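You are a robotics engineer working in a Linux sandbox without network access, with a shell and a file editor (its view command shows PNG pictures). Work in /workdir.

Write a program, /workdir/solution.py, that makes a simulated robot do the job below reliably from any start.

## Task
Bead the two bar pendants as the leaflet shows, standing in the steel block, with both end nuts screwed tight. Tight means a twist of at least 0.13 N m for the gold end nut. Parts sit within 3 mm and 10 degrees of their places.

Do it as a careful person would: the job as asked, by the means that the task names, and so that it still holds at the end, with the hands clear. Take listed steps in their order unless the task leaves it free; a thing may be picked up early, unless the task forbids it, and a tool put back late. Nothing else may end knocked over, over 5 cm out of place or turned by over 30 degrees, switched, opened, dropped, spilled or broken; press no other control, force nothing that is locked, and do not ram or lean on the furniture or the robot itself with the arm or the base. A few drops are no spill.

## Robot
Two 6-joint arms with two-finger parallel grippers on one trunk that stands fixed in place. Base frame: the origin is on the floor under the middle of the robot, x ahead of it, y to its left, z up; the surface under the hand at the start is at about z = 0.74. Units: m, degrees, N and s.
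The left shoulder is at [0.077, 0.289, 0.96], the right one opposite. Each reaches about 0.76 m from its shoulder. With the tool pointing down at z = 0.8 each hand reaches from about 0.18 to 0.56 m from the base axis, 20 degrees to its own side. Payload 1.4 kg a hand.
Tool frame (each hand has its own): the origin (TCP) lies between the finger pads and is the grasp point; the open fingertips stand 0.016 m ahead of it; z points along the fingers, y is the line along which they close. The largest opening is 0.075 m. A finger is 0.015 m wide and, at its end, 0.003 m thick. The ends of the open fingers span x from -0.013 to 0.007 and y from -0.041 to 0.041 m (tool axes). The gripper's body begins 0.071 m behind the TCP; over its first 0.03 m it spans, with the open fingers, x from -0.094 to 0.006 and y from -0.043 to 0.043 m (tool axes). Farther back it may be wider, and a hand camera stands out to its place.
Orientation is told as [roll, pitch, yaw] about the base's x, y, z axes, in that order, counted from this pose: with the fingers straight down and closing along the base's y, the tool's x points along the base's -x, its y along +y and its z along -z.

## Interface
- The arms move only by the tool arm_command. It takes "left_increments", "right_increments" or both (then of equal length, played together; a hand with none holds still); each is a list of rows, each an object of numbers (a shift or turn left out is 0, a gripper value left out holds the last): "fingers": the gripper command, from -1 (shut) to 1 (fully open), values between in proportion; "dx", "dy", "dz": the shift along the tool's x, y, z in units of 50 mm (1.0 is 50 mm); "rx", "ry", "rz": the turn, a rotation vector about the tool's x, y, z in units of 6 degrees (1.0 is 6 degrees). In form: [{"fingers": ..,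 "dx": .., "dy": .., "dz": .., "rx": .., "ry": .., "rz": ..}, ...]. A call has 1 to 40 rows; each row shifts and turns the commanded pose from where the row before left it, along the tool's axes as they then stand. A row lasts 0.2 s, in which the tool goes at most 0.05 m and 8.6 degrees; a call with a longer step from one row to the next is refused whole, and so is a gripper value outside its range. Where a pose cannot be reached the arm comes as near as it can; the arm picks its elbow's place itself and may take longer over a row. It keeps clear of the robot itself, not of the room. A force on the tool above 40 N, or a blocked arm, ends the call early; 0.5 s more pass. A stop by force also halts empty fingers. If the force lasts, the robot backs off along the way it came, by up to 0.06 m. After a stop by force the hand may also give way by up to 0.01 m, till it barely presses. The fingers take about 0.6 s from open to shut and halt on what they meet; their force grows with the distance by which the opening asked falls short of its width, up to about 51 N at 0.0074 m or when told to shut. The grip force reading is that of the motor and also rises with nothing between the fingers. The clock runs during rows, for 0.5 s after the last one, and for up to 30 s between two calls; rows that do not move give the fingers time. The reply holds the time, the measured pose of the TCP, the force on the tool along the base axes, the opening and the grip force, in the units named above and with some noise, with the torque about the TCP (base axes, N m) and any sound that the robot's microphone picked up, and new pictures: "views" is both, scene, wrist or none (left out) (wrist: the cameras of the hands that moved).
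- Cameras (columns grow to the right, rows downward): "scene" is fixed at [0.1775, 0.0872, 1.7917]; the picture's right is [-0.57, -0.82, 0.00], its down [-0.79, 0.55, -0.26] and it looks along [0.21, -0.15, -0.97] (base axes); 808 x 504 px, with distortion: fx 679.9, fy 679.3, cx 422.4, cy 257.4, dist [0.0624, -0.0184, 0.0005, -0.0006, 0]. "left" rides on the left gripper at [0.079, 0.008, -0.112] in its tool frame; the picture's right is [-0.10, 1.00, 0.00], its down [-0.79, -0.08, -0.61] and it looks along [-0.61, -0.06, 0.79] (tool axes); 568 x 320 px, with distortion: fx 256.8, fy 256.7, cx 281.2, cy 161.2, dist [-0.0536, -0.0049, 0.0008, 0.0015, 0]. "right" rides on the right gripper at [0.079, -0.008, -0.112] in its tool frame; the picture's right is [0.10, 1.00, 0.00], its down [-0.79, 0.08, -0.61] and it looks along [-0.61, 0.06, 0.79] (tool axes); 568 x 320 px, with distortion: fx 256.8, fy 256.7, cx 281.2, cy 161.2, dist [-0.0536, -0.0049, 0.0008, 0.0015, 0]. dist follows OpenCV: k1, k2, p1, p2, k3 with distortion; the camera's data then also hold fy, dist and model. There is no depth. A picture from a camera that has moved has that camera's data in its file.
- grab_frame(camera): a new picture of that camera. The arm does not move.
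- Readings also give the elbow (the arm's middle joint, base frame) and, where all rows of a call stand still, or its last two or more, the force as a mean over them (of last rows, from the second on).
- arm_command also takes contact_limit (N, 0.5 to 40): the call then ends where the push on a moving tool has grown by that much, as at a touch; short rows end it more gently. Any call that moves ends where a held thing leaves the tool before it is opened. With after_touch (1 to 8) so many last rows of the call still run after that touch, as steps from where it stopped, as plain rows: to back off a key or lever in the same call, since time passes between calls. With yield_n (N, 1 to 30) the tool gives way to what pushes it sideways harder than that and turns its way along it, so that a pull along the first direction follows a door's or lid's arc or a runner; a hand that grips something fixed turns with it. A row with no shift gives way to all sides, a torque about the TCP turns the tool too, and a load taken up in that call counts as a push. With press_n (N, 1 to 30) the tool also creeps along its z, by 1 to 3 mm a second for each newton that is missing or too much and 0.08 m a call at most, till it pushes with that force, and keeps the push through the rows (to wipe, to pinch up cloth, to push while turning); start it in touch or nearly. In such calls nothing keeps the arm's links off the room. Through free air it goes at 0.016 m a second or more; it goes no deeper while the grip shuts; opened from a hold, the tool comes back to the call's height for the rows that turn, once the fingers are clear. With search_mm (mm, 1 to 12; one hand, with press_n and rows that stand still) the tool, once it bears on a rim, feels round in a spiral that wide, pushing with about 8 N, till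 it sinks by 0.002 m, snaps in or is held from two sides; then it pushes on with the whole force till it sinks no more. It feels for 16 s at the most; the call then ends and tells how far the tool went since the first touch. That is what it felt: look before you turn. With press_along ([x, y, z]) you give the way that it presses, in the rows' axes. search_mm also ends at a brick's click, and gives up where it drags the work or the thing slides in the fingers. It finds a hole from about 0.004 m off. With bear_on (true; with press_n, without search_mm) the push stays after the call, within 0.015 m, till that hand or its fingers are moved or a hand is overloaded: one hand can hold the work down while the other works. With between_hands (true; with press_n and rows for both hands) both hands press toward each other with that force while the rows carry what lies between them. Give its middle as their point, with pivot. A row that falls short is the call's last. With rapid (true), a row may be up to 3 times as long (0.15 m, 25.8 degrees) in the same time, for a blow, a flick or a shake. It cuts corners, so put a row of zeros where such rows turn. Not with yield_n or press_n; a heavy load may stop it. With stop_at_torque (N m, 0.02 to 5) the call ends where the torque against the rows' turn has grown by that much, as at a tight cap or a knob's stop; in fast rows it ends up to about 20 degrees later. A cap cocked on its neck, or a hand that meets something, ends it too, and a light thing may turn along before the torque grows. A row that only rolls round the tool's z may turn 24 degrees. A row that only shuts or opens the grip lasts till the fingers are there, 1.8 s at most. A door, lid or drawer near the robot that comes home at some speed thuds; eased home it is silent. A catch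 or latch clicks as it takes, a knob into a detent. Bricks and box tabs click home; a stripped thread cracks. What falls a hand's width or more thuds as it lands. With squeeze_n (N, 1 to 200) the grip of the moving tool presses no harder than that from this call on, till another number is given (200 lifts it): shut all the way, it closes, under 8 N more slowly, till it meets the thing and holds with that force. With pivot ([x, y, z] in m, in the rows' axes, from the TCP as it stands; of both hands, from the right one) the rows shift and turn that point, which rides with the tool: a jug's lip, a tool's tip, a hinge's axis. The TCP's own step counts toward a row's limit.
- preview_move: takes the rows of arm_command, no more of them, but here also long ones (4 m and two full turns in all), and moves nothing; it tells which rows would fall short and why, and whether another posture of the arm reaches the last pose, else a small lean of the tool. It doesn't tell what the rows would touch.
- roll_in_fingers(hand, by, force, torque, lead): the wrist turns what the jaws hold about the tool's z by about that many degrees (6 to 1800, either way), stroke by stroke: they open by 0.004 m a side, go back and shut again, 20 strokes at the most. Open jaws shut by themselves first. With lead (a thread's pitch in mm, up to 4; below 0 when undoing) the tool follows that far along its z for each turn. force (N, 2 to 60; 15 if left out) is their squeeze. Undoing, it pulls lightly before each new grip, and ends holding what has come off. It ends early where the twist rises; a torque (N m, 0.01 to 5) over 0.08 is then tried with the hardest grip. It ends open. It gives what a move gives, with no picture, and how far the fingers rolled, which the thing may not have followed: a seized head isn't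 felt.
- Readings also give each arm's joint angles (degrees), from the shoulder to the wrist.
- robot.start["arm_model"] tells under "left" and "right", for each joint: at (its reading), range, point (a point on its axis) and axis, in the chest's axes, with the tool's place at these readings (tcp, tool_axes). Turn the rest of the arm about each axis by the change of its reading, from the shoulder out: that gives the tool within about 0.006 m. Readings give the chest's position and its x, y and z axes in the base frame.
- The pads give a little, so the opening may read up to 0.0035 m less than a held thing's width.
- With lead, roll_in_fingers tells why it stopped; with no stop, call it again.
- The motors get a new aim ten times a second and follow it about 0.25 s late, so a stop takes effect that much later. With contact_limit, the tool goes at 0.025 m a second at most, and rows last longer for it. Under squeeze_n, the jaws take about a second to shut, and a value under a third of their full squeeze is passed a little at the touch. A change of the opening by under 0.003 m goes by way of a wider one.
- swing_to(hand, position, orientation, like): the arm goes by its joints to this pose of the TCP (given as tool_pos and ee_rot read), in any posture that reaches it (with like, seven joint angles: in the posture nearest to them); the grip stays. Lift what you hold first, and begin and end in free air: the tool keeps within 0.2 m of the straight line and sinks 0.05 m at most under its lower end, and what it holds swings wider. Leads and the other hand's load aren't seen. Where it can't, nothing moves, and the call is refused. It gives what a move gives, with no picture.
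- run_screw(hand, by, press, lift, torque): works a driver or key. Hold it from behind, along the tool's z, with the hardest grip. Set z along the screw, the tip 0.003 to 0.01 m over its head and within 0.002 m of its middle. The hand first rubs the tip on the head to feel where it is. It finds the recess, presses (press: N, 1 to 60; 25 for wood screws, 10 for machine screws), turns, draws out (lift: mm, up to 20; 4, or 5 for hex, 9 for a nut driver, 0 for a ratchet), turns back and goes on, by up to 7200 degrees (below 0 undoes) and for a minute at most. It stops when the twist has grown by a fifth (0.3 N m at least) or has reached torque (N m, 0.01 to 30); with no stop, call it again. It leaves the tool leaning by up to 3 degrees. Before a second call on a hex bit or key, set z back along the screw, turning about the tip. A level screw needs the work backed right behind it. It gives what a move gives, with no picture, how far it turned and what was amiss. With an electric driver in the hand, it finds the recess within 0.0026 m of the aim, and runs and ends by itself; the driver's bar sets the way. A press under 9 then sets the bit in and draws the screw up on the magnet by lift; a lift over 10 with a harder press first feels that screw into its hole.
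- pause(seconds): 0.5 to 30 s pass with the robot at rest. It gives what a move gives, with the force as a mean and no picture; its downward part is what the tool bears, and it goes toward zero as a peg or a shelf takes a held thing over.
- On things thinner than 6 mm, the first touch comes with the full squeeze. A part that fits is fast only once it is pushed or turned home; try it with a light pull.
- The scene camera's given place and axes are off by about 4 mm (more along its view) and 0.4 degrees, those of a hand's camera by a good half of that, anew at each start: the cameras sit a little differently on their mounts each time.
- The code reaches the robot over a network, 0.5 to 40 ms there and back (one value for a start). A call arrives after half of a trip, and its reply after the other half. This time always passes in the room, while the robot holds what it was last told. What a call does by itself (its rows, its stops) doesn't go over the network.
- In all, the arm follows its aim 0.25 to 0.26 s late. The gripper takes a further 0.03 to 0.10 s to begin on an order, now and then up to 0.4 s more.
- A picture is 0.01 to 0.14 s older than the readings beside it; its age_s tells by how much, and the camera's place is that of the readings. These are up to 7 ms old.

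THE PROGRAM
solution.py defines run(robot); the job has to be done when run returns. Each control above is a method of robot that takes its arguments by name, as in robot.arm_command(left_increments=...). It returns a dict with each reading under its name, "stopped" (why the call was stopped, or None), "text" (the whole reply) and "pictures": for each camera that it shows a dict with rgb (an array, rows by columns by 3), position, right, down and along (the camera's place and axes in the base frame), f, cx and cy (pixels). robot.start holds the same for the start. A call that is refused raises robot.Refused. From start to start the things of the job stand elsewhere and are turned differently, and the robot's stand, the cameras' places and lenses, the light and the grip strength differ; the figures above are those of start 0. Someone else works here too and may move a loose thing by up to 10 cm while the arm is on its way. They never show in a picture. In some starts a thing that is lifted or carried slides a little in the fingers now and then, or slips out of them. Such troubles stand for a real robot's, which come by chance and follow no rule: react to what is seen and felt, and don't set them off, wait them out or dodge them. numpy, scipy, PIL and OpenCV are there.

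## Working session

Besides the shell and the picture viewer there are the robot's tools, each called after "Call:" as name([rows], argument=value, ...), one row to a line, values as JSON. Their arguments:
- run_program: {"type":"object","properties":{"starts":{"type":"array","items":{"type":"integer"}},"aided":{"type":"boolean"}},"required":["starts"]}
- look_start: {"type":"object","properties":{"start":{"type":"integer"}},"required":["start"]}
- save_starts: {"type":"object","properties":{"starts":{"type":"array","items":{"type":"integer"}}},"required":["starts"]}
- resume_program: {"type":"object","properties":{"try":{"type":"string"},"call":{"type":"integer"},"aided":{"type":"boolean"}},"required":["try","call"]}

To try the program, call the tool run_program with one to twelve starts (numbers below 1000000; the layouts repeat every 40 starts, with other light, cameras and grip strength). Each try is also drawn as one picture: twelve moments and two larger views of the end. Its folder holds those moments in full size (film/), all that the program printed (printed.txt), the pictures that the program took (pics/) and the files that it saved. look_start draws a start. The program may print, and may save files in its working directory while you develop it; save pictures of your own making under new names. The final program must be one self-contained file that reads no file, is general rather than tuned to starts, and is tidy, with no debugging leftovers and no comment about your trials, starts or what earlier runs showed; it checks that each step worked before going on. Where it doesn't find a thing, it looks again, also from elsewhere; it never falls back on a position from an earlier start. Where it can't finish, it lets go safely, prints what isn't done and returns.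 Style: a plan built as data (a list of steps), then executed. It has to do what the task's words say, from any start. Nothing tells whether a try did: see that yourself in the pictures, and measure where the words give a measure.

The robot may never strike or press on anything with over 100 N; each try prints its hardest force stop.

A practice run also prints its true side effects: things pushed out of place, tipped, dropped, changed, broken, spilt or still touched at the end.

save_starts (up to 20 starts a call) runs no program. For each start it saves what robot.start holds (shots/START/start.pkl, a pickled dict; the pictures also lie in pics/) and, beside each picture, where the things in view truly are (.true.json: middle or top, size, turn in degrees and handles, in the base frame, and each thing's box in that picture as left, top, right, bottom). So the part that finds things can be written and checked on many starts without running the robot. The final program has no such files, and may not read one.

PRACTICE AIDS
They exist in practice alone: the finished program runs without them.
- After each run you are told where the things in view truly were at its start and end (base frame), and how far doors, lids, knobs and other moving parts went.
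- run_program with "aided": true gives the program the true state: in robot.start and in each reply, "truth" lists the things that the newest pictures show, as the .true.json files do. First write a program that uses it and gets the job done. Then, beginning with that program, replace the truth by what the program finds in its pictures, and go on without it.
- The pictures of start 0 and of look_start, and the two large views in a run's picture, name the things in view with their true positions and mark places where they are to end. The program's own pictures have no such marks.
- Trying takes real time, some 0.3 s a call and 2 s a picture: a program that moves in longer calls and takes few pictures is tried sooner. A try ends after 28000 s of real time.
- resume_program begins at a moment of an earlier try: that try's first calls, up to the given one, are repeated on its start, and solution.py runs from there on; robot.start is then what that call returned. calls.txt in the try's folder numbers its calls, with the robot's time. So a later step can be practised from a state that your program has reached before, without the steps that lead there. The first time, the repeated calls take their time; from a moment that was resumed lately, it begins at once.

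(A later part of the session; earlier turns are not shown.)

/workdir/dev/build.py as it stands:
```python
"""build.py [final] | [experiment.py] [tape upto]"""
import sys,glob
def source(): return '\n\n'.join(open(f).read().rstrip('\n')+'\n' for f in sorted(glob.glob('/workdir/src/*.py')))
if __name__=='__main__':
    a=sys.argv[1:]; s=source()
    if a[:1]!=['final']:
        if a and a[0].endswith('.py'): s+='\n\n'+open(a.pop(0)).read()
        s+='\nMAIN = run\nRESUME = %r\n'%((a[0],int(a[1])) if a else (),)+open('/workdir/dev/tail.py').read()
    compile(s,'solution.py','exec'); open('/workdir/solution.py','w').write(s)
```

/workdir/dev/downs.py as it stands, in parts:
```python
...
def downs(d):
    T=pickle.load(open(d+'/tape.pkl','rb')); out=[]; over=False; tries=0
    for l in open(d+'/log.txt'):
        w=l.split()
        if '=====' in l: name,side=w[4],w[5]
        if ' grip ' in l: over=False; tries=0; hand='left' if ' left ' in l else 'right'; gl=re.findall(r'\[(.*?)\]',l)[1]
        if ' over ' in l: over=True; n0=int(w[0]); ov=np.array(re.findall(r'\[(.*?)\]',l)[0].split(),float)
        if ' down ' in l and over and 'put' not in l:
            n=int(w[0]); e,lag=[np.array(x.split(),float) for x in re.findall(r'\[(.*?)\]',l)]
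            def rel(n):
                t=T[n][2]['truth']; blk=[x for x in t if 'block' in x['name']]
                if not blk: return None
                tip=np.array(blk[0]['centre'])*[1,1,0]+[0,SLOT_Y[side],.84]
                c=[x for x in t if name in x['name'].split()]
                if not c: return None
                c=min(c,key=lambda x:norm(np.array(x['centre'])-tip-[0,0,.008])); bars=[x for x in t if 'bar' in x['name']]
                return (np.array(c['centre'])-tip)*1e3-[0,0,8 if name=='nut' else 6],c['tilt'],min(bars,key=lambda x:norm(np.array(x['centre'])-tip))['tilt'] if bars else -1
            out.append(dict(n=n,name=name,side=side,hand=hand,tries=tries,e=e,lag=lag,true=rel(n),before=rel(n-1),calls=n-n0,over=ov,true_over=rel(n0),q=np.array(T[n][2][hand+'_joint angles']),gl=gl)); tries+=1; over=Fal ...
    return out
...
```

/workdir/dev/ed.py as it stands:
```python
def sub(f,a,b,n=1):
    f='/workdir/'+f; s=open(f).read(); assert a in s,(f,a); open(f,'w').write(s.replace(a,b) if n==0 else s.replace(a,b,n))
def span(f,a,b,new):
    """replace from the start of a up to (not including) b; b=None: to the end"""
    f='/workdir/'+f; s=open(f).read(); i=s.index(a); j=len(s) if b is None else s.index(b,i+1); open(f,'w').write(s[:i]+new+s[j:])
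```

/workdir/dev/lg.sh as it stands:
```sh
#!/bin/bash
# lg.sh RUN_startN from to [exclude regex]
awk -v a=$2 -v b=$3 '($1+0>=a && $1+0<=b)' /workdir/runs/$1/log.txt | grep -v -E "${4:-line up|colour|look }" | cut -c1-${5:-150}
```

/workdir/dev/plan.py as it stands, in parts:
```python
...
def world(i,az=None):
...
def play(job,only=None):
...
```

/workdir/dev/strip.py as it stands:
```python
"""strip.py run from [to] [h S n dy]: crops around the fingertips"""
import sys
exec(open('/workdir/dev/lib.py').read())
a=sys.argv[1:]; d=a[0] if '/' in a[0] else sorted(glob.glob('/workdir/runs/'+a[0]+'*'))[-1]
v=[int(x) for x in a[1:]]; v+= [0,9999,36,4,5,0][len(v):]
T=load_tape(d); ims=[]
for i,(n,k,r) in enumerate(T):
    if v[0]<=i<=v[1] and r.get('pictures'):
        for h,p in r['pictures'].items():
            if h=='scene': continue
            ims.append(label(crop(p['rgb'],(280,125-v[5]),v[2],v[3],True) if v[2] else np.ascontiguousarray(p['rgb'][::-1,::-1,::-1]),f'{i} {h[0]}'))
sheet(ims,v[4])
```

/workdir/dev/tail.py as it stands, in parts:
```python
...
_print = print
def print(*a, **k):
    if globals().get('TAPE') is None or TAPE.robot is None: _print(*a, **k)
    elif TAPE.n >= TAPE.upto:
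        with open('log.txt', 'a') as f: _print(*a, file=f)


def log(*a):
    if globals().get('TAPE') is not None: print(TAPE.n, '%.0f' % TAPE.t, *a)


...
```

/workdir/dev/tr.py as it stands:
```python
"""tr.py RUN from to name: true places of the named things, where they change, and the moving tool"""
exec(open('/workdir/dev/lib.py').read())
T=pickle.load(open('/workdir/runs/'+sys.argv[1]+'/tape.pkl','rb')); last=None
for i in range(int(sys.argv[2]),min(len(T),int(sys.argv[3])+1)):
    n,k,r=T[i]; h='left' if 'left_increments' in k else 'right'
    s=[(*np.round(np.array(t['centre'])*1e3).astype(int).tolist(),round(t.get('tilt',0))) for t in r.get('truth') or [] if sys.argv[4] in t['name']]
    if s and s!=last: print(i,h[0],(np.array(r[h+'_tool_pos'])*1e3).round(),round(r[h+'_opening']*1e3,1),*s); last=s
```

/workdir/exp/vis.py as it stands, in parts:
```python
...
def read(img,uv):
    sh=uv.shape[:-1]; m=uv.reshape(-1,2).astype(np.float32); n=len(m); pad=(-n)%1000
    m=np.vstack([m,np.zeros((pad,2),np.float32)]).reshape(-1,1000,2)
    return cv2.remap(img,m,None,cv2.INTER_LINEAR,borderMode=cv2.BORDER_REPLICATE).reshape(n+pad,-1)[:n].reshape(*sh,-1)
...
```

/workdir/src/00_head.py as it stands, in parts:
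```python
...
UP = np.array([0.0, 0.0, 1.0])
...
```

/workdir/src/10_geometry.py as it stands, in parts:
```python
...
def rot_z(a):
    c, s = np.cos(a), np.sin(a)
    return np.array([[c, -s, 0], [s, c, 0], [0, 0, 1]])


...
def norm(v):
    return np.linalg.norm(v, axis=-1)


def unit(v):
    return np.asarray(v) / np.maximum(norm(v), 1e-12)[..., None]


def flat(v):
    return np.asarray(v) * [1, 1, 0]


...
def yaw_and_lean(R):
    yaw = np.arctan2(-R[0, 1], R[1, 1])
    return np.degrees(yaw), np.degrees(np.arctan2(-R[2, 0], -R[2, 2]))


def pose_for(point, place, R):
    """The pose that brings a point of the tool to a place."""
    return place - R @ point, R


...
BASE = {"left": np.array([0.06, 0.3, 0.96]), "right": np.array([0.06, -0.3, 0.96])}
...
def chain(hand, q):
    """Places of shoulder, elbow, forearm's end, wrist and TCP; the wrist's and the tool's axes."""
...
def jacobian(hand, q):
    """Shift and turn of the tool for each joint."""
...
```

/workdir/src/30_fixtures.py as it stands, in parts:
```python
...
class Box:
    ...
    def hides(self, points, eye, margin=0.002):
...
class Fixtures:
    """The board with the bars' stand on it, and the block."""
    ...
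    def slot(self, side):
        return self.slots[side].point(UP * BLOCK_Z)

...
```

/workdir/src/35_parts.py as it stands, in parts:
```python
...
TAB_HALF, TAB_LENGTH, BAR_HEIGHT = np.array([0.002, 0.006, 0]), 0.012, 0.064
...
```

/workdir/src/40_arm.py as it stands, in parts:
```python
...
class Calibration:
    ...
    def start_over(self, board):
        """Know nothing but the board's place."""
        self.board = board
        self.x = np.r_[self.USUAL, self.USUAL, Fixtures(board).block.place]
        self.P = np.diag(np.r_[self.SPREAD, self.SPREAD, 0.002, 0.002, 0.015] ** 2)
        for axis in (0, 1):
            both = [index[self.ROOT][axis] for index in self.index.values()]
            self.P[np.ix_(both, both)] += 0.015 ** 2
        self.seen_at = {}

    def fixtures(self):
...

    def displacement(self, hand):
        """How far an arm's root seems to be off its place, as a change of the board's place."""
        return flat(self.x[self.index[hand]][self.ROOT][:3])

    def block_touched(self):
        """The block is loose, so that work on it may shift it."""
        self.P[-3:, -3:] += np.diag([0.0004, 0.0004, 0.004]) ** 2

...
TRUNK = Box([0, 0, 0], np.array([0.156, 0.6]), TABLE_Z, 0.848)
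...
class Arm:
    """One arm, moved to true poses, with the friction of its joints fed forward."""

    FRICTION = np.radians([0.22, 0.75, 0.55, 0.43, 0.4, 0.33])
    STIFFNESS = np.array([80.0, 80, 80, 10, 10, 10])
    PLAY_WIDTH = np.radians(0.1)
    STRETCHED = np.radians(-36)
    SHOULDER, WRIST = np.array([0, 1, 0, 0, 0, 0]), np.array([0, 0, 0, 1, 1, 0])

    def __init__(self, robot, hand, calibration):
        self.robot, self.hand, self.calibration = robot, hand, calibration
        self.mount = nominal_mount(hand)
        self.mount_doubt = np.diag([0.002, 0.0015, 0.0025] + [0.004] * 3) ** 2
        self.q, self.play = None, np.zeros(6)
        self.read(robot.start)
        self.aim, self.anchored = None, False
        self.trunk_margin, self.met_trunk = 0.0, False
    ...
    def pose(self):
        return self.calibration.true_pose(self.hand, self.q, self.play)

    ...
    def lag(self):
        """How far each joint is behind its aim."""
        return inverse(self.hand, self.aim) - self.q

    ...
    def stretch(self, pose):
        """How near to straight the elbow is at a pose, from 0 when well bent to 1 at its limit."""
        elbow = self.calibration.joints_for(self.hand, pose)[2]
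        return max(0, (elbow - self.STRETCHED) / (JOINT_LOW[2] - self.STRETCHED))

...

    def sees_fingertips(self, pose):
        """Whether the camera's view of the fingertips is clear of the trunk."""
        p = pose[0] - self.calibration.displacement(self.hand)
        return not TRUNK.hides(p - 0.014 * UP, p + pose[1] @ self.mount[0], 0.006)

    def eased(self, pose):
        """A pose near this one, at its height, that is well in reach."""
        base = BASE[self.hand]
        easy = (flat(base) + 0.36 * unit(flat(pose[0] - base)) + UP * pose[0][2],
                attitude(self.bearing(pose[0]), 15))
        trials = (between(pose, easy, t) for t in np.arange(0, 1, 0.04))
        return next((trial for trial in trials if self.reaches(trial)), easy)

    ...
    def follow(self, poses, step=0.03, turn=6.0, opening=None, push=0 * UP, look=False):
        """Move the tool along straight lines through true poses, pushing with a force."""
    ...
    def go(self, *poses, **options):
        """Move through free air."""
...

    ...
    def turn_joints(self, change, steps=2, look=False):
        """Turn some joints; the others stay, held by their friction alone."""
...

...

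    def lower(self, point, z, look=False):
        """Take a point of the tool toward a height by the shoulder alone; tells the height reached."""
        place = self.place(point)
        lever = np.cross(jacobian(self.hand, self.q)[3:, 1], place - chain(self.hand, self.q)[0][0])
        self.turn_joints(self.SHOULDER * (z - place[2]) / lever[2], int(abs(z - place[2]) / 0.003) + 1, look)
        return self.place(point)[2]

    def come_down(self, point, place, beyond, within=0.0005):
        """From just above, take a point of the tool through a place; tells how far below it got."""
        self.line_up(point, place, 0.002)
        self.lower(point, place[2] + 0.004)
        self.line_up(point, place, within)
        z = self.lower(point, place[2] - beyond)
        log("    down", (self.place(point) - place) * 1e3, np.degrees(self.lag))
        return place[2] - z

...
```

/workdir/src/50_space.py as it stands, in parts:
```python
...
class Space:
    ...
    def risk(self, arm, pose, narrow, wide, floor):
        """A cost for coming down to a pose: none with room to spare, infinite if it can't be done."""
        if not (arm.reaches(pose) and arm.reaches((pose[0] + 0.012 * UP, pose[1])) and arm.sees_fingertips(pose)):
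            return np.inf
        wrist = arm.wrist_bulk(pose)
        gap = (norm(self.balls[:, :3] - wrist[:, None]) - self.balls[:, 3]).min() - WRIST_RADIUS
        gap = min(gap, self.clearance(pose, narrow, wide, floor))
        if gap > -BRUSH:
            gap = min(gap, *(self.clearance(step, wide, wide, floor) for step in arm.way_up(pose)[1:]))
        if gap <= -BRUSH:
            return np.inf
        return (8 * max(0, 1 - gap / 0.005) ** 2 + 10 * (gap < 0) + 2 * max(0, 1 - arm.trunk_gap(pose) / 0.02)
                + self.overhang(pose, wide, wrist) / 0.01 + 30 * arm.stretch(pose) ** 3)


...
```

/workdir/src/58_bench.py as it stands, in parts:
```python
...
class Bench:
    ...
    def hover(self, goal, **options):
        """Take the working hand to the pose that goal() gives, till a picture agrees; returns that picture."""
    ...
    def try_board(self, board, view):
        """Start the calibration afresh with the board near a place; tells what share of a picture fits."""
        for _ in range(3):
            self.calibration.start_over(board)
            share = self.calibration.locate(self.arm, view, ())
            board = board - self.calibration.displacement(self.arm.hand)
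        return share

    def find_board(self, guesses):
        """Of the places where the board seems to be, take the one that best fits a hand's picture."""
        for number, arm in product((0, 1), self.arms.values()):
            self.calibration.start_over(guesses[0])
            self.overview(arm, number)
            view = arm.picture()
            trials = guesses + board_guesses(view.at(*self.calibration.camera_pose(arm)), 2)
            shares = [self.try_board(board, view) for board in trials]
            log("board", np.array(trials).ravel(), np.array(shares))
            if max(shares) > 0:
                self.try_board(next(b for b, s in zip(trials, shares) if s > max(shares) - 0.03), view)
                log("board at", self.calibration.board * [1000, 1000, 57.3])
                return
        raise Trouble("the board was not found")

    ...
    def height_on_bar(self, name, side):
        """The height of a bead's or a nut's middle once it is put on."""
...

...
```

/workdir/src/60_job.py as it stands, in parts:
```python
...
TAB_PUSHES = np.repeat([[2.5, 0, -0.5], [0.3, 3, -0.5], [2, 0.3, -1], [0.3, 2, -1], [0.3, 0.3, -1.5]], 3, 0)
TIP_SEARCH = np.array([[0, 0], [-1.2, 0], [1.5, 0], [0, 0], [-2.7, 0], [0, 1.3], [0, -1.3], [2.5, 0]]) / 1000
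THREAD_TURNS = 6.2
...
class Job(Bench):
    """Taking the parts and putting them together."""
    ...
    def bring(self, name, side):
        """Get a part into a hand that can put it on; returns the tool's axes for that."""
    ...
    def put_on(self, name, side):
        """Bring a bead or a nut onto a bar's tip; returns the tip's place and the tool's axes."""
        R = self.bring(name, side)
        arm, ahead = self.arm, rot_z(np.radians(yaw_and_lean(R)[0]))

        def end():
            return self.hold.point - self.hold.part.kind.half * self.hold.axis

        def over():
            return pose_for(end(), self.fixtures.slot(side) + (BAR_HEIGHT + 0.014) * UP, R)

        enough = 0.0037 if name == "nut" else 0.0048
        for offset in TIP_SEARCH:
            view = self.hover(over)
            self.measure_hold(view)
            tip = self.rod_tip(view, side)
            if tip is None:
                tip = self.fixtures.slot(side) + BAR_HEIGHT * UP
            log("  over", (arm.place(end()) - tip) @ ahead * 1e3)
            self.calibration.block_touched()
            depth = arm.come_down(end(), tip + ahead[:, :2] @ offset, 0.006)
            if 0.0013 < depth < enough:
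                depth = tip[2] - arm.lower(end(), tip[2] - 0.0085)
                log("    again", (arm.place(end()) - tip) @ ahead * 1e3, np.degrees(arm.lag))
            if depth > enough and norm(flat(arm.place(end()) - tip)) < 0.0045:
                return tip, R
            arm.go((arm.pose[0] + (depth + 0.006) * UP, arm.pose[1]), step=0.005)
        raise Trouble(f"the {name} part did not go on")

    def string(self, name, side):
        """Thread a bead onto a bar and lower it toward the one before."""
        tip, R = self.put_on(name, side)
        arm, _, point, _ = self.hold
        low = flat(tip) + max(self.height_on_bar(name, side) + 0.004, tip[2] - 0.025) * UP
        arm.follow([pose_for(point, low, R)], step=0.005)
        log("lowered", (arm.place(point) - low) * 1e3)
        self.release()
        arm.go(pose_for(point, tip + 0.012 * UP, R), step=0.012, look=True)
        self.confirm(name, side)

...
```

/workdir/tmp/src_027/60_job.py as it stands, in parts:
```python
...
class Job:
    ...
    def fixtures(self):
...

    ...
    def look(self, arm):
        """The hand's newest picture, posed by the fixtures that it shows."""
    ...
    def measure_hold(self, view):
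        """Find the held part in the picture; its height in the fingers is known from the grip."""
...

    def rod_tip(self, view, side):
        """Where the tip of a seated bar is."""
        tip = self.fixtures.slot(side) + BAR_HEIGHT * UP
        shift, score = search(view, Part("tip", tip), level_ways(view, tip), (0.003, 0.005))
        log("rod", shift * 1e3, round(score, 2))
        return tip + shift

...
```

View /workdir/tmp/a.png

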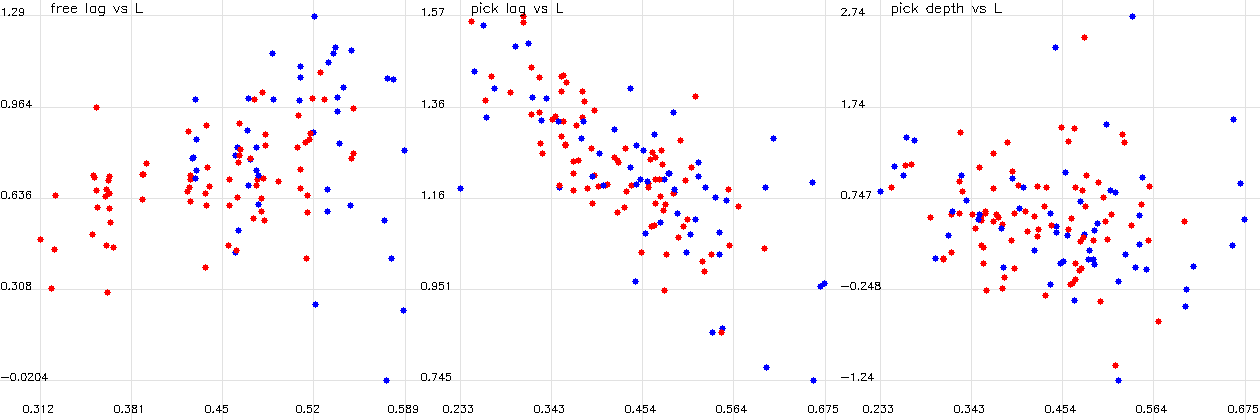

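```bash
cd /workdir; cat > tmp/h.py <<'E'
exec(open('/workdir/dev/downs.py').read().split("if __name__")[0])
n=0
for d in sorted(glob.glob('/workdir/runs/029*')+glob.glob('/workdir/runs/030*')):
    if not _os.path.exists(d+'/tape.pkl'): continue
    D=downs(d); n+=len(D)
    for o,nx in zip(D,D[1:]+[None]):
        if (nx and nx['tries']>0 or o['tries']>0) and '182' not in d:
            _print(d[-3:],o['n'],o['name'],o['hand'][0],o['tries'],o['gl'],'est',o['e'].round(1),'true',*o['true'] or '','before',*(o['before'] or [''])[:1],'lag',o['lag'][1].round(2),'q3',o['q'][3])
_print(n)
E
python3 tmp/h.py
```

```text
121 246 white l 0 -15.  21. est [-0.4  0.2 -0.7] true [ 0. -1. -1.] 1 0 before [ 0. -1. -1.] lag 1.22 q3 51.5
121 255 white l 1 -15.  21. est [-0.3  0.2 -1.8] true [-5.  4. -2.] 1 0 before [-5.  4. -2.] lag 1.19 q3 52.4
121 266 white l 2 -15.  21. est [-1.8  1.2 -8.5] true [-1.  1. -9.] 1 1 before [-1.  1. -9.] lag 0.73 q3 50.7
121 319 black l 0 -45.  21. est [-0.5  0.5 -1.3] true [-2.  0. -1.] 1 0 before [-2.  0. -1.] lag 1.31 q3 53.4
121 332 black l 1 -45.  21. est [-0.4  0.4 -3.1] true [-2.  1. -3.] 2 1 before [-2.  1. -2.] lag 1.18 q3 51.1
125 102 green l 0 15. 28. est [ 0.6 -1.  -0.6] true [ 1. -3. -1.] 1 0 before [ 1. -3. -1.] lag 0.96 q3 45.1
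125 115 green l 1 15. 28. est [-1.   1.2 -5.6] true [-2.  0. -5.] 2 1 before [-2.  0. -5.] lag 0.89 q3 41.3Traceback (most recent call last):
  File "/workdir/tmp/h.py", line 5, in <module>
    D=downs(d); n+=len(D)
  File "<string>", line 9, in downs
IndexError: list index out of range
```

```bash
cd /workdir; sed -i "s/if ' grip ' in l:/if ' grip ' in l and '[' in l:/" dev/downs.py; python3 tmp/h.py | tail -n +8; python3 dev/tr.py 030_start213 136 162 blue; dev/lg.sh 030_start213 132 146; python3 dev/strip.py 030_start213 132 160 50 3 4
```

```text
145 235 white r 0  2. 21. est [ 0.2  0.1 -0.9] true [ 0. -2. -1.] 2 1 before [ 0. -2.  4.] lag 1.23 q3 71.8
145 240 white r 1  2. 21. est [-0.6 -0.5 -1.6] true [-2. -2. -1.] 1 1 before [0. 0. 9.] lag 1.22 q3 70.8
145 247 white r 2  2. 21. est [-0.   0.4 -1.2] true [1. 1. 0.] 0 0 before [2. 1. 6.] lag 1.1 q3 71.1
145 252 white r 3  2. 21. est [-0.7 -1.  -3.4] true [-1. -1. -3.] 0 1 before [1. 0. 7.] lag 1.01 q3 72.1
167 210 white r 0 47. 21. est [ 0.1  0.6 -0.8] true [-1.  3. -1.] 1 1 before [0. 3. 5.] lag 1.24 q3 106.8
167 218 white r 1 47. 21. est [-1.8 -1.  -4.8] true [-3. -1. -5.] 2 2 before [0. 1. 7.] lag 0.72 q3 106.1
207
136 l [683.  71. 806.] 49.0 (621, 50, 746, 0) (694, 75, 746, 0)
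160 l [677.  80. 760.] 0.0 (621, 50, 746, 0) (698, 73, 746, 0)
133 252 sighted blue [-4.86 -1.5   0.  ] 0.77 [686.52  74.1  746.  ]
133 252 resting 2.1 2.15
136 258 sighted blue [-0.17  1.    0.  ] 0.88 [686.35  75.1  746.  ]
136 258 inspected blue 2 2.21 2.22 90 [0.5  0.87 0.  ]
136 258 grip blue [684.43  75.24 747.39] left [-30.  45.] [ 1.98  0.   11.27] False
139 269 sighted blue [-1.29  0.94  0.  ] 0.5 [683.14  76.18 747.39]
145 277 touch 1.6
```

View /workdir/tmp/a.png

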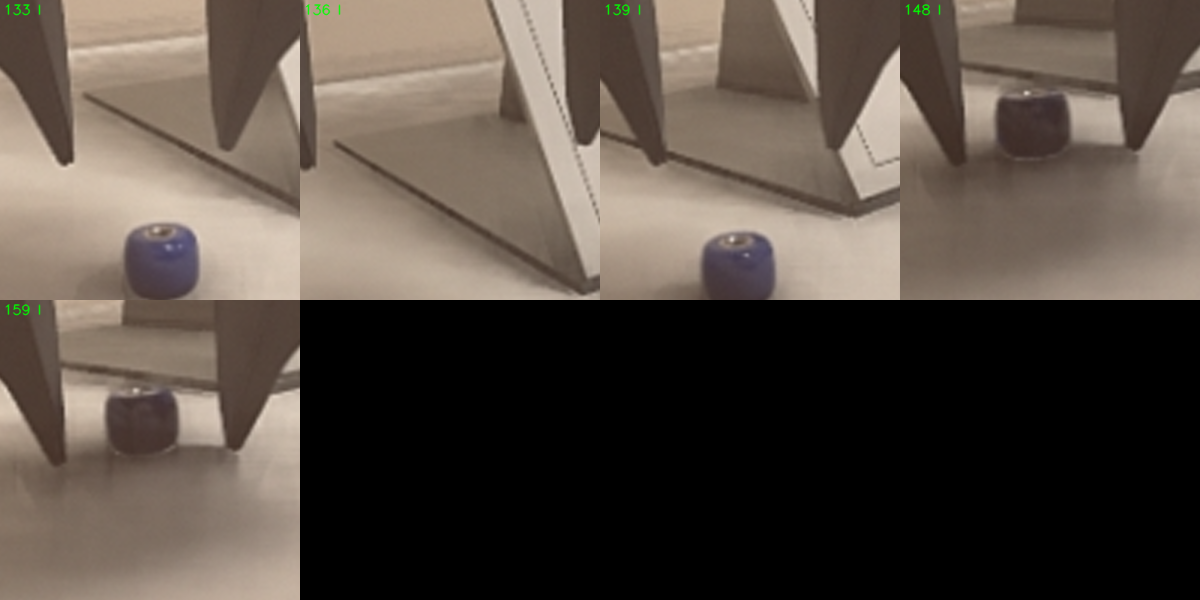

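```bash
cd /workdir; cat > tmp/h.py <<'E'
exec(open('/workdir/dev/lib.py').read())
import re
R=[];I=[]
for d in sorted(glob.glob('/workdir/runs/029*')+glob.glob('/workdir/runs/030*')):
    if not _os.path.exists(d+'/tape.pkl'): continue
    T=pickle.load(open(d+'/tape.pkl','rb'))
    for l in open(d+'/log.txt'):
        w=l.split()
        if ' sighted ' in l: name=w[3]; sc=float(l.split(']')[1].split()[0]); c=np.array(re.findall(r'\[(.*?)\]',l)[1].split(),float)/1e3
        if ' resting ' in l or ' inspected ' in l:
            t=[x for x in T[int(w[0])][2].get('truth') or [] if name in x['name'].split()]
            if not t: continue
            t=min(t,key=lambda x:norm(np.array(x['centre'])-c)); tilt=t['tilt']
            if name!='nut': tilt=min(tilt,180-tilt)
            if ' resting ' in l: R.append((name,tilt,round(float(w[3])-float(w[4]),2),sc))
            else: _print(d[-12:],w[0],name,'views',w[4],'margin',round(float(w[5])-float(w[6]),2),'est',w[7],'true',tilt,np.round(c*1e3)[:2])
for nut in (0,1):
  for up in (1,0): _print('nut' if nut else 'bead','upright' if up else 'lying',sorted(m for n,t,m,s in R if (n=='nut')==nut and (t<15)==up))
E
python3 tmp/h.py
```

```text
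029_start121 398 nut views 3 margin 0.3 est 0 true 0 [ 564. -148.]
029_start121 525 nut views 3 margin 0.25 est 0 true 0 [ 565. -322.]
029_start122 235 nut views 3 margin 0.33 est 0 true 0 [368. -92.]
029_start122 321 nut views 3 margin 0.38 est 0 true 0 [ 378. -309.]
029_start124 418 nut views 3 margin 0.44 est 0 true 0 [ 386. -347.]
029_start125 131 white views 3 margin 0.7 est 0 true 0 [283. 159.]
029_start125 254 nut views 3 margin 0.4 est 0 true 0 [ 417. -234.]
029_start125 347 nut views 3 margin 0.36 est 0 true 0 [ 559. -387.]
029_start133 133 blue views 3 margin 0.09 est 0 true 0 [685.  72.]
029_start133 311 nut views 3 margin 0.43 est 0 true 0 [ 420. -289.]
029_start133 397 nut views 3 margin 0.42 est 0 true 0 [ 508. -459.]
029_start134 97 white views 3 margin -0.72 est 90 true 90 [355. 336.]
029_start134 254 nut views 3 margin 0.41 est 0 true 0 [ 485. -114.]
029_start134 406 nut views 3 margin 0.32 est 0 true 0 [ 523. -223.]
029_start145 283 nut views 3 margin 0.43 est 0 true 0 [ 474. -104.]
029_start145 378 nut views 3 margin -0.46 est 90 true 90 [ 554. -281.]
029_start145 394 nut views 3 margin -0.2 est 90 true 90 [ 365. -275.]
029_start145 415 nut views 3 margin 0.39 est 0 true 0 [502. -79.]
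029_start167 248 blue views 3 margin -0.51 est 129 true 51 [232.  99.]
029_start167 284 nut views 3 margin 0.41 est 0 true 0 [ 363. -206.]
029_start167 376 nut views 3 margin 0.45 est 0 true 0 [ 415. -392.]
029_start171 275 nut views 3 margin 0.39 est 0 true 0 [ 400. -210.]
029_start171 355 nut views 3 margin -0.5 est 129 true 129 [ 409. -429.]
029_start171 371 nut views 3 margin -0.26 est 129 true 90 [ 377. -271.]
029_start171 386 nut views 3 margin -0.41 est 129 true 129 [ 379. -272.]
029_start171 401 nut views 3 margin -0.3 est 129 true 90 [ 380. -269.]
029_start171 422 nut views 3 margin -0.42 est 129 true 129 [ 379. -267.]
029_start171 456 nut views 3 margin -0.28 est 129 true 90 [ 383. -269.]
029_start171 477 nut views 3 margin -0.36 est 90 true 90 [ 377. -258.]
029_start171 492 nut views 3 margin 0.37 est 0 true 0 [ 380. -242.]
029_start178 294 nut views 3 margin 0.4 est 0 true 0 [ 486. -171.]
029_start178 402 nut views 3 margin 0.4 est 0 true 0 [ 459. -313.]
030_start182 352 nut views 4 margin 0.42 est 0 true 0 [ 426. -254.]
030_start182 442 nut views 4 margin 0.48 est 0 true 0 [ 343. -380.]
030_start187 118 blue views 4 margin -0.35 est 129 true 51 [225. 190.]
030_start187 154 blue views 4 margin -0.03 est 90 true 90 [ 487. -108.]
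030_start187 180 blue views 4 margin -0.28 est 90 true 90 [ 412. -220.]
030_start187 317 nut views 4 margin 0.47 est 0 true 0 [ 376. -210.]
030_start187 410 nut views 4 margin 0.22 est 0 true 0 [ 471. -404.]
030_start188 116 green views 4 margin -0.17 est 90 true 90 [319. 240.]
030_start188 162 white views 4 margin 0.28 est 0 true 0 [641. 142.]
030_start188 354 nut views 4 margin 0.1 est 0 true 0 [573. -80.]
030_start188 490 nut views 4 margin 0.43 est 0 true 0 [ 451. -262.]
030_start191 271 nut views 4 margin -0.51 est 90 true 90 [ 539. -122.]
030_start191 286 nut views 4 margin 0.47 est 0 true 0 [ 398. -218.]
030_start191 384 nut views 4 margin -0.16 est 90 true 90 [ 318. -241.]
030_start191 404 nut views 4 margin 0.19 est 0 true 0 [491. -49.]
030_start201 307 nut views 4 margin 0.19 est 0 true 0 [ 563. -147.]
030_start201 467 nut views 4 margin 0.2 est 0 true 0 [ 564. -322.]
030_start211 283 nut views 4 margin 0.4 est 0 true 0 [ 427. -213.]
030_start211 374 nut views 4 margin -0.48 est 129 true 129 [ 431. -430.]
030_start211 391 nut views 4 margin -0.32 est 90 true 90 [ 404. -273.]
030_start211 412 nut views 4 margin 0.39 est 0 true 0 [ 511. -190.]
030_start213 136 blue views 2 margin -0.01 est 90 true 0 [686.  75.]
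030_start213 399 nut views 4 margin 0.42 est 0 true 0 [ 420. -288.]
030_start213 499 nut views 4 margin 0.33 est 0 true 0 [ 508. -458.]
030_start214 95 white views 4 margin -0.63 est 90 true 90 [359. 339.]
030_start214 239 nut views 4 margin 0.34 est 0 true 0 [ 485. -114.]
030_start214 332 nut views 4 margin 0.34 est 0 true 0 [ 522. -223.]
030_start215 319 nut views 4 margin 0.25 est 0 true 0 [ 515. -140.]
030_start215 475 nut views 4 margin -0.36 est 90 true 90 [ 606. -328.]
030_start215 504 nut views 4 margin -0.3 est 90 true 90 [ 387. -247.]
030_start215 523 nut views 4 margin 0.34 est 0 true 0 [ 500. -164.]
bead upright [-0.05, -0.04, -0.04, 0.06, 0.13, 0.18, 0.19, 0.22, 0.23, 0.27, 0.27, 0.3, 0.3, 0.31, 0.4, 0.41, 0.43, 0.43, 0.43, 0.47, 0.49, 0.52]
bead lying [-0.65, -0.51, -0.37, -0.18, -0.17, -0.11, 0.06]
nut upright [-0.21, -0.17, -0.13, -0.09, -0.08, -0.08, -0.06, -0.05, -0.04, -0.04, -0.03, -0.03, -0.03, -0.02, -0.02, -0.02, -0.02, -0.01, -0.01, 0.0, 0.0, 0.0, 0.0, 0.0, 0.01, 0.02, 0.02, 0.02, 0.03, 0.03, 0.03, 0.04, 0.04, 0.04, 0.05, 0.05, 0.06, 0.23]
nut lying [-1.08, -0.87, -0.76, -0.66, -0.59, -0.52, -0.35, -0.29, -0.28, -0.28, -0.24, -0.23, -0.22, -0.22, -0.2]
```

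```bash
cd /workdir; grep -h " board" runs/029*/log.txt runs/030*/log.txt | grep "^[0-9] " | cut -c1-170 | paste - - | awk '{$1="";$2=""; print}' | sed 's/board at/=>/; s/board//' | cut -c1-190; python3 - <<'E'
import pickle
L=pickle.load(open('/workdir/dev/layouts.pkl','rb'))
print(sorted(round([t for t in l if 'board' in t['name']][0]['yaw'],1) for l in (L.values() if isinstance(L,dict) else L)))
E
```

```text
   [ 0.48 -0.05 0. 0.48 -0.01 0. 0.48 -0.08 0. 0.47 -0.03 -0.08 0.46 -0.07 -0.05] [0.97 0.97 0.97 0.97 0.97] 6 13 => [480.98 -51.54 0. ]
   [ 0.36 -0.02 0. 0.36 0.02 0. 0.36 0.05 0. 0.38 -0.02 -0.05 0.38 0.01 -0.05] [0.95 0.96 0.96 0.95 0.95] 6 14 => [365.64 -1.76 0. ]
   [ 0.38 -0.05 0. 0.38 -0.02 0. 0.38 -0.1 0. 0.35 -0.02 -0.03 0.35 -0.05 0. ] [0.97 0.97 0. 0. 0.97] 6 13 => [387.96 -49.25 0. ]
   [ 0.41 -0.11 0. 0.41 -0.04 0. 0.41 -0.01 0. 0.41 -0.08 0. 0.41 -0.11 0. ] [0.97 0.97 0. 0.97 0.97] 6 13 => [ 430.68 -100.31 0. ]
   [ 0.47 -0.16 0. 0.47 -0.13 0. 0.47 -0.09 0. 0.48 -0.16 0.05 0.48 -0.2 0.05] [0.97 0.97 0. 0.97 0.97] 6 13 => [ 472.09 -150.9 0. ]
   [ 0.38 0.01 0. 0.38 0.06 0. 0.38 -0.03 0. 0.37 0.03 -0.08 0.36 -0. -0.05] [0.97 0.97 0.97 0.97 0.97] 6 14 => [384.67 -2.94 0. ]
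   [ 0.33 -0.06 0. 0.33 -0.1 0. 0.33 -0.02 0. 0.34 -0.13 -0.08 0.33 -0.09 -0.1 ] [0.98 0.98 0. 0. 0.87] 6 13 => [318.8 -99.59 0. ]
   [ 0.37 0.03 0. 0.37 0.07 0. 0.37 0.11 0.03 0.39 0.01 -0.05 0.39 0.05 -0.05] [0.87 0.86 0. 0. 0.89] 6 13 => [366.23 51.78 0. ]
   [ 0.43 0.01 0.03 0.43 0.05 0. 0.43 -0.03 0.03 0.41 -0.03 -0.03 0.42 0.02 -0.05] [0.95 0.95 0. 0.95 0.95] 6 14 => [426.14 7.02 1.5 ]
   [ 0.36 -0.11 0.03 0.36 -0.05 0.03 0.36 -0.14 0.03 0.36 -0.1 -0.03 0.36 -0.14 0. ] [0.97 0. 0.97 0.97 0.97] 6 13 => [380.32 -95.02 1.5 ]
   [ 0.4 -0.13 0.03 0.4 -0.06 0.03 0.4 0.13 -0.08 0.41 -0.07 -0.1 0.42 -0.03 -0.13] [0. 0. 0. 0. 0.] 9 33 board [ 0.4 -0.13 0.03 0.4 -0.06 0.03 0.4 0.13 -0.08 0.43 -0.05 0.05 0.43 -0.09 0.05
  => [411.79 -99.45 1.5 ] 6 14  [ 0.48 -0.03 0. 0.48 -0.07 0. 0.48 0. 0. 0.47 -0.08 0.03 0.47 -0.05 0. ] [0.97 0.97 0.97 0.97 0.97]
  => [472.52 -46.04 0. ] 6 13  [ 0.32 -0.12 0. 0.32 -0.08 0. 0.32 -0.15 0. 0.34 -0.13 -0.1 0.34 -0.1 -0.13] [0.96 0.96 0. 0. 0. ]
  => [ 317.18 -104.38 0. ] 6 14  [ 0.37 0.02 0. 0.37 0.06 0. 0.37 -0.02 0. 0.38 0.01 -0.03 0.38 0.05 -0.05] [0.9 0.9 0. 0. 0.97]
  => [360.49 44.06 -3. ] 8 14  [ 0.33 -0.11 0. 0.33 -0.07 0. 0.33 -0.04 0. 0.33 -0.07 0.03 0.33 -0.11 0.03] [0.97 0.97 0. 0.97 0.97]
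  => [ 326.57 -101.75 0. ] 6 12  [ 0.37 -0.1 0. 0.37 -0.06 0. 0.37 -0.03 0. 0.39 -0.11 -0.03 0.39 -0.07 -0.05] [0.96 0.96 0. 0.96 0.96]
  => [ 364.17 -105.52 0. ] 6 13  [ 0.48 0.01 0. 0.48 0.04 0. 0.48 -0.03 0. 0.46 0.02 0.03 0.46 -0.02 0.03] [0.97 0.97 0.97 0.97 0.97]
  => [483.28 0.37 0. ] 8 15  [ 0.42 0.04 0. 0.42 0.08 0. 0.42 0.01 0. 0.44 0.07 -0.03 0.44 0.11 -0.03] [0.97 0.94 0.97 0.97 0.97]
  => [414.73 41.39 0. ] 6 13  [ 0.36 -0.12 0. 0.36 -0.15 0. 0.36 -0.08 0. 0.38 -0.11 0.03 0.38 -0.16 0.03] [0.9 0. 0.9 0.96 0. ]
  => [365.9 -97.55 1.5 ] 6 13  [ 0.46 -0.06 0. 0.46 -0.11 0. 0.46 -0.03 0.03 0.47 -0.03 -0.08 0.46 -0.07 -0.05] [0.98 0. 0.98 0.98 0.98]
  => [480.25 -51.29 0. ] 6 12  [ 0.42 -0.12 0. 0.42 -0.06 0. 0.41 -0.16 0. 0.41 -0.06 -0.1 0.42 -0.03 -0.1 ] [0.96 0. 0. 0.96 0.96]
  => [ 441.5 -102.62 0. ] 6 13  [ 0.47 -0.15 0. 0.47 -0.09 0. 0.47 -0.21 0. 0.48 -0.17 0.05 0.47 -0.13 0.05] [0.97 0.97 0. 0.97 0.97]
  => [ 472.39 -149.39 0. ] 6 14  [ 0.37 -0.01 0. 0.37 0.05 0. 0.37 0.09 0. 0.37 0.03 -0.08 0.36 -0. -0.05] [0.97 0. 0. 0.97 0.97]
  => [384.63 -2.87 0. ] 6 14  [ 0.47 -0.04 0.03 0.47 -0.01 0.03 0.47 0.03 0. 0.48 -0.04 0.05 0.48 -0.01 0.05] [0.97 0.97 0. 0.97 0.97]
  => [476.89 -47.28 1.5 ]
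[-90.0, -90.0, -90.0, -90.0, -90.0, -90.0, -90.0, -90.0, -90.0, -90.0, -90.0, -90.0, -90.0, -90.0, -90.0, -90.0, -90.0, -90.0, -90.0, -90.0, -90.0, -90.0, -90.0, -90.0, -90.0, -90.0, -90.0, -90.0, -90.0, -90.0, -90.0, -90.0, -90.0, -90.0, -90.0, -90.0, -90.0, -90.0, -90.0, -90.0]
```

```bash
cd /workdir; cp -r src tmp/src_030; cat > tmp/ed1.py <<'E'
exec(open('/workdir/dev/ed.py').read())
span('src/40_arm.py','        for axis in (0, 1):\n            both','        self.seen_at = {}\n','''        for shift, turn in ((0.015 * np.eye(3)[0], 0), (0.015 * np.eye(3)[1], 0), (0, 0.017)):
            common = np.zeros(len(self.x))
            for hand, index in self.index.items():
                common[index[self.ROOT]] = np.r_[shift + turn * np.cross(UP, BASE[hand] - board), turn * UP]
            self.P += np.outer(common, common)
''')
span('src/40_arm.py','    def displacement','    def block_touched','''    def displacement(self, hand, place):
        """How far the errors of an arm's root shift its hand near a place."""
        root = self.x[self.index[hand]][self.ROOT]
        return flat(root[:3] + np.cross(root[3:], flat(place - BASE[hand])))

''')
sub('src/58_bench.py','self.calibration.displacement(self.arm.hand)','self.calibration.displacement(self.arm.hand, board)')
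sub('src/58_bench.py','max(shares) - 0.03','max(shares) - 0.1')
span('src/40_arm.py','    def sees_fingertips','    def eased','''    def blindness(self, pose):
        """How likely the trunk is to hide the fingertips from the camera, from 0 to 1."""
        p = pose[0] - self.calibration.displacement(self.hand, pose[0])
        eye = p + pose[1] @ self.mount[0]
        return np.mean([TRUNK.hides(p - 0.014 * UP, eye, margin) for margin in (0.006, 0.002, -0.002, -0.006, -0.01)])

''')
sub('src/50_space.py','and arm.sees_fingertips(pose)):','and arm.blindness(pose) < 1):')
sub('src/50_space.py','+ 30 * arm.stretch(pose) ** 3)','+ 30 * arm.stretch(pose) ** 3 + 60 * arm.blindness(pose))')
span('src/40_arm.py','    def lower(','    def come_down','''    def lower(self, point, z):
        """Take a point of the tool down by the shoulder alone, to a height or till it is held up.

        Tells the height reached. Far out, friction alone can stop the shoulder, so it is tried again.
        """
        for attempt in range(4):
            place = self.place(point)
            lever = np.cross(jacobian(self.hand, self.q)[3:, 1], place - chain(self.hand, self.q)[0][0])[2]
            self.turn_joints(self.SHOULDER * (z - place[2]) / lever, int(abs(z - place[2]) / 0.003) + 1)
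            reached = self.place(point)[2]
            log("    lower", np.array([place[2] - z, reached - z]) * 1e3, np.degrees([self.lag[1], self.HELD_UP * abs(lever)]))
            if (reached < z + 0.002 or self.lag[1] > self.HELD_UP * abs(lever)
                    or (attempt and reached > place[2] - 0.0008)):
                break
        return reached

''')
sub('src/40_arm.py','    STRETCHED = np.radians(-36)\n','    STRETCHED = np.radians(-36)\n    HELD_UP = np.radians(3.2)       # the shoulder\'s lag, for each metre of reach, that friction cannot explain\n')
E
python3 tmp/ed1.py; grep -n "lower(" src/*.py; grep -n "sees_fingertips\|displacement" src/*.py; cat > tmp/e1.py <<'E'
exec(open('/workdir/dev/plan.py').read().split("if __name__")[0])
S=pickle.load(open('/workdir/tmp/s176.pkl','rb'))
for i in (16,22,2,4,20):
  for real in (1,0):
    job=world(i); b=job.calibration.board.copy(); d=np.array([-.008,-.004,0]) if real else np.array([.008,.004,0])
    job.calibration.board=b+d
    if real: job.calibration.x[:-3]=S['x'][:-3]
    job.calibration.x[-3:]=Fixtures(b+d).block.place
    for p in job.parts: p.centre=p.centre+d
    print(i,real,*play(job,lambda p:p.centre[0]<.26),flush=True)
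E
python3 tmp/e1.py
```

```text
src/40_arm.py:377:    def lower(self, point, z):
src/40_arm.py:396:        self.lower(point, place[2] + 0.004)
src/40_arm.py:398:        z = self.lower(point, place[2] - beyond)
src/60_job.py:32:            depth = level()[2] - arm.lower(point, level()[2] - 0.005)
src/60_job.py:34:                depth = level()[2] - arm.lower(point, level()[2] - 0.011)
src/60_job.py:76:        arm.lower(point, place[2] - 0.004)
src/60_job.py:119:                arm.lower(corner(), BLOCK_Z - 0.003)
src/60_job.py:161:                depth = tip[2] - arm.lower(end(), tip[2] - 0.0085)
src/40_arm.py:32:    def displacement(self, hand, place):
src/40_arm.py:219:        p = pose[0] - self.calibration.displacement(self.hand, pose[0])
src/58_bench.py:91:            board = board - self.calibration.displacement(self.arm.hand, board)
16 1 re:r-15>-15,r21 wh:r21 bl:l-22>-22,l21 bl:r-22>-22,l28
16 0 re:r-15>-15,r21 wh:r21 bl:r45>42(3),r21 bl:r-15>-15,r21
22 1 gr:r21
22 0
2 1 re:r28 ye:r33>33,r21 bl:r-7>-7,r21
2 0 re:l-15>-15,l21 ye:l-7>-7,l21 bl:l21
4 1 wh:r33>33,r25 bl:r-7>-7,r21
4 0 wh:l-7>-7,l21 bl:l-0>-0,l21
20 1 bl:r21 bl:r42>42,r21 ye:r-15>-15,r21
20 0 bl:l21 bl:l-15>-15,l21 ye:l-7>-7,l21
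```

```bash
cd /workdir; cat > tmp/ed1.py <<'E'
exec(open('/workdir/dev/ed.py').read())
sub('src/60_job.py','[[0, 0], [-1.2, 0], [1.5, 0], [0, 0], [-2.7, 0], [0, 1.3], [0, -1.3], [2.5, 0]]','[[0, 0], [-0.7, 0], [1.2, 0], [-2, 0], [0, 1.2], [0, -1.2]]')
sub('src/60_job.py','''                return tip, R
''','''                return tip, R
            if depth < 0.0003:
                self.met_early(min(0.001 - depth, 0.004))
''')
sub('src/58_bench.py','''    def rod_tip(''','''    def met_early(self, distance):
        """The held part touched so much too soon: it is farther from the camera than it seemed."""
        ray = unit(self.hold.point - self.arm.mount[0])
        self.hold = self.hold._replace(point=self.hold.point - ray * distance / (self.arm.pose[1][2] @ ray))
        log("early", distance * 1e3)

    def rod_tip(''')
sub('src/60_job.py','''        arm.follow([pose_for(point, low, R)], step=0.005)
''','''        arm.follow([pose_for(point, low, R)], step=0.005, look=True)
        self.look()
''')
sub('src/60_job.py','self.height_on_bar(name, side) + 0.004, tip[2] - 0.025','self.height_on_bar(name, side) + 0.002, tip[2] - 0.025')
E
python3 tmp/ed1.py; cat > tmp/e.py <<'E'
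PLAN = PLAN[:10]
_OFF = cycle([[.0065,0],[-.0075,0],[.008,.002],[.006,-.002],[.003,.0065]])
def _string(self, name, side):
    R = self.bring(name, side)
    arm, ahead = self.arm, rot_z(np.radians(yaw_and_lean(R)[0]))
    end = lambda: self.hold.point - self.hold.part.kind.half * self.hold.axis
    over = lambda: pose_for(end(), self.fixtures.slot(side) + (BAR_HEIGHT + 0.014) * UP, R)
    view = self.hover(over); self.measure_hold(view)
    tip = self.rod_tip(view, side)
    if tip is not None:
        off = np.array(next(_OFF)); at = tip + ahead[:, :2] @ off
        depth = arm.come_down(end(), at, 0.006)
        if depth < .0048: depth = tip[2] - arm.lower(end(), tip[2] - 0.0085)
        log("BESIDE", off * 1e3, depth * 1e3)
        if depth > .0045:
            low = flat(at) + max(self.height_on_bar(name, side) + 0.002, tip[2] - 0.025) * UP
            arm.follow([pose_for(self.hold.point, low, R)], step=0.005, look=True)
            self.look()
            log("BESIDE lowered", (arm.place(self.hold.point) - low) * 1e3)
        arm.go((flat(arm.pose[0]) + over()[0][2] * UP, arm.pose[1]), step=0.005)
    Job.string(self, name, side)
PLAN = [(_string if s is Job.string else s, n, d) for s, n, d in PLAN]
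E
python3 dev/build.py tmp/e.py
```

```text
(no output)
```

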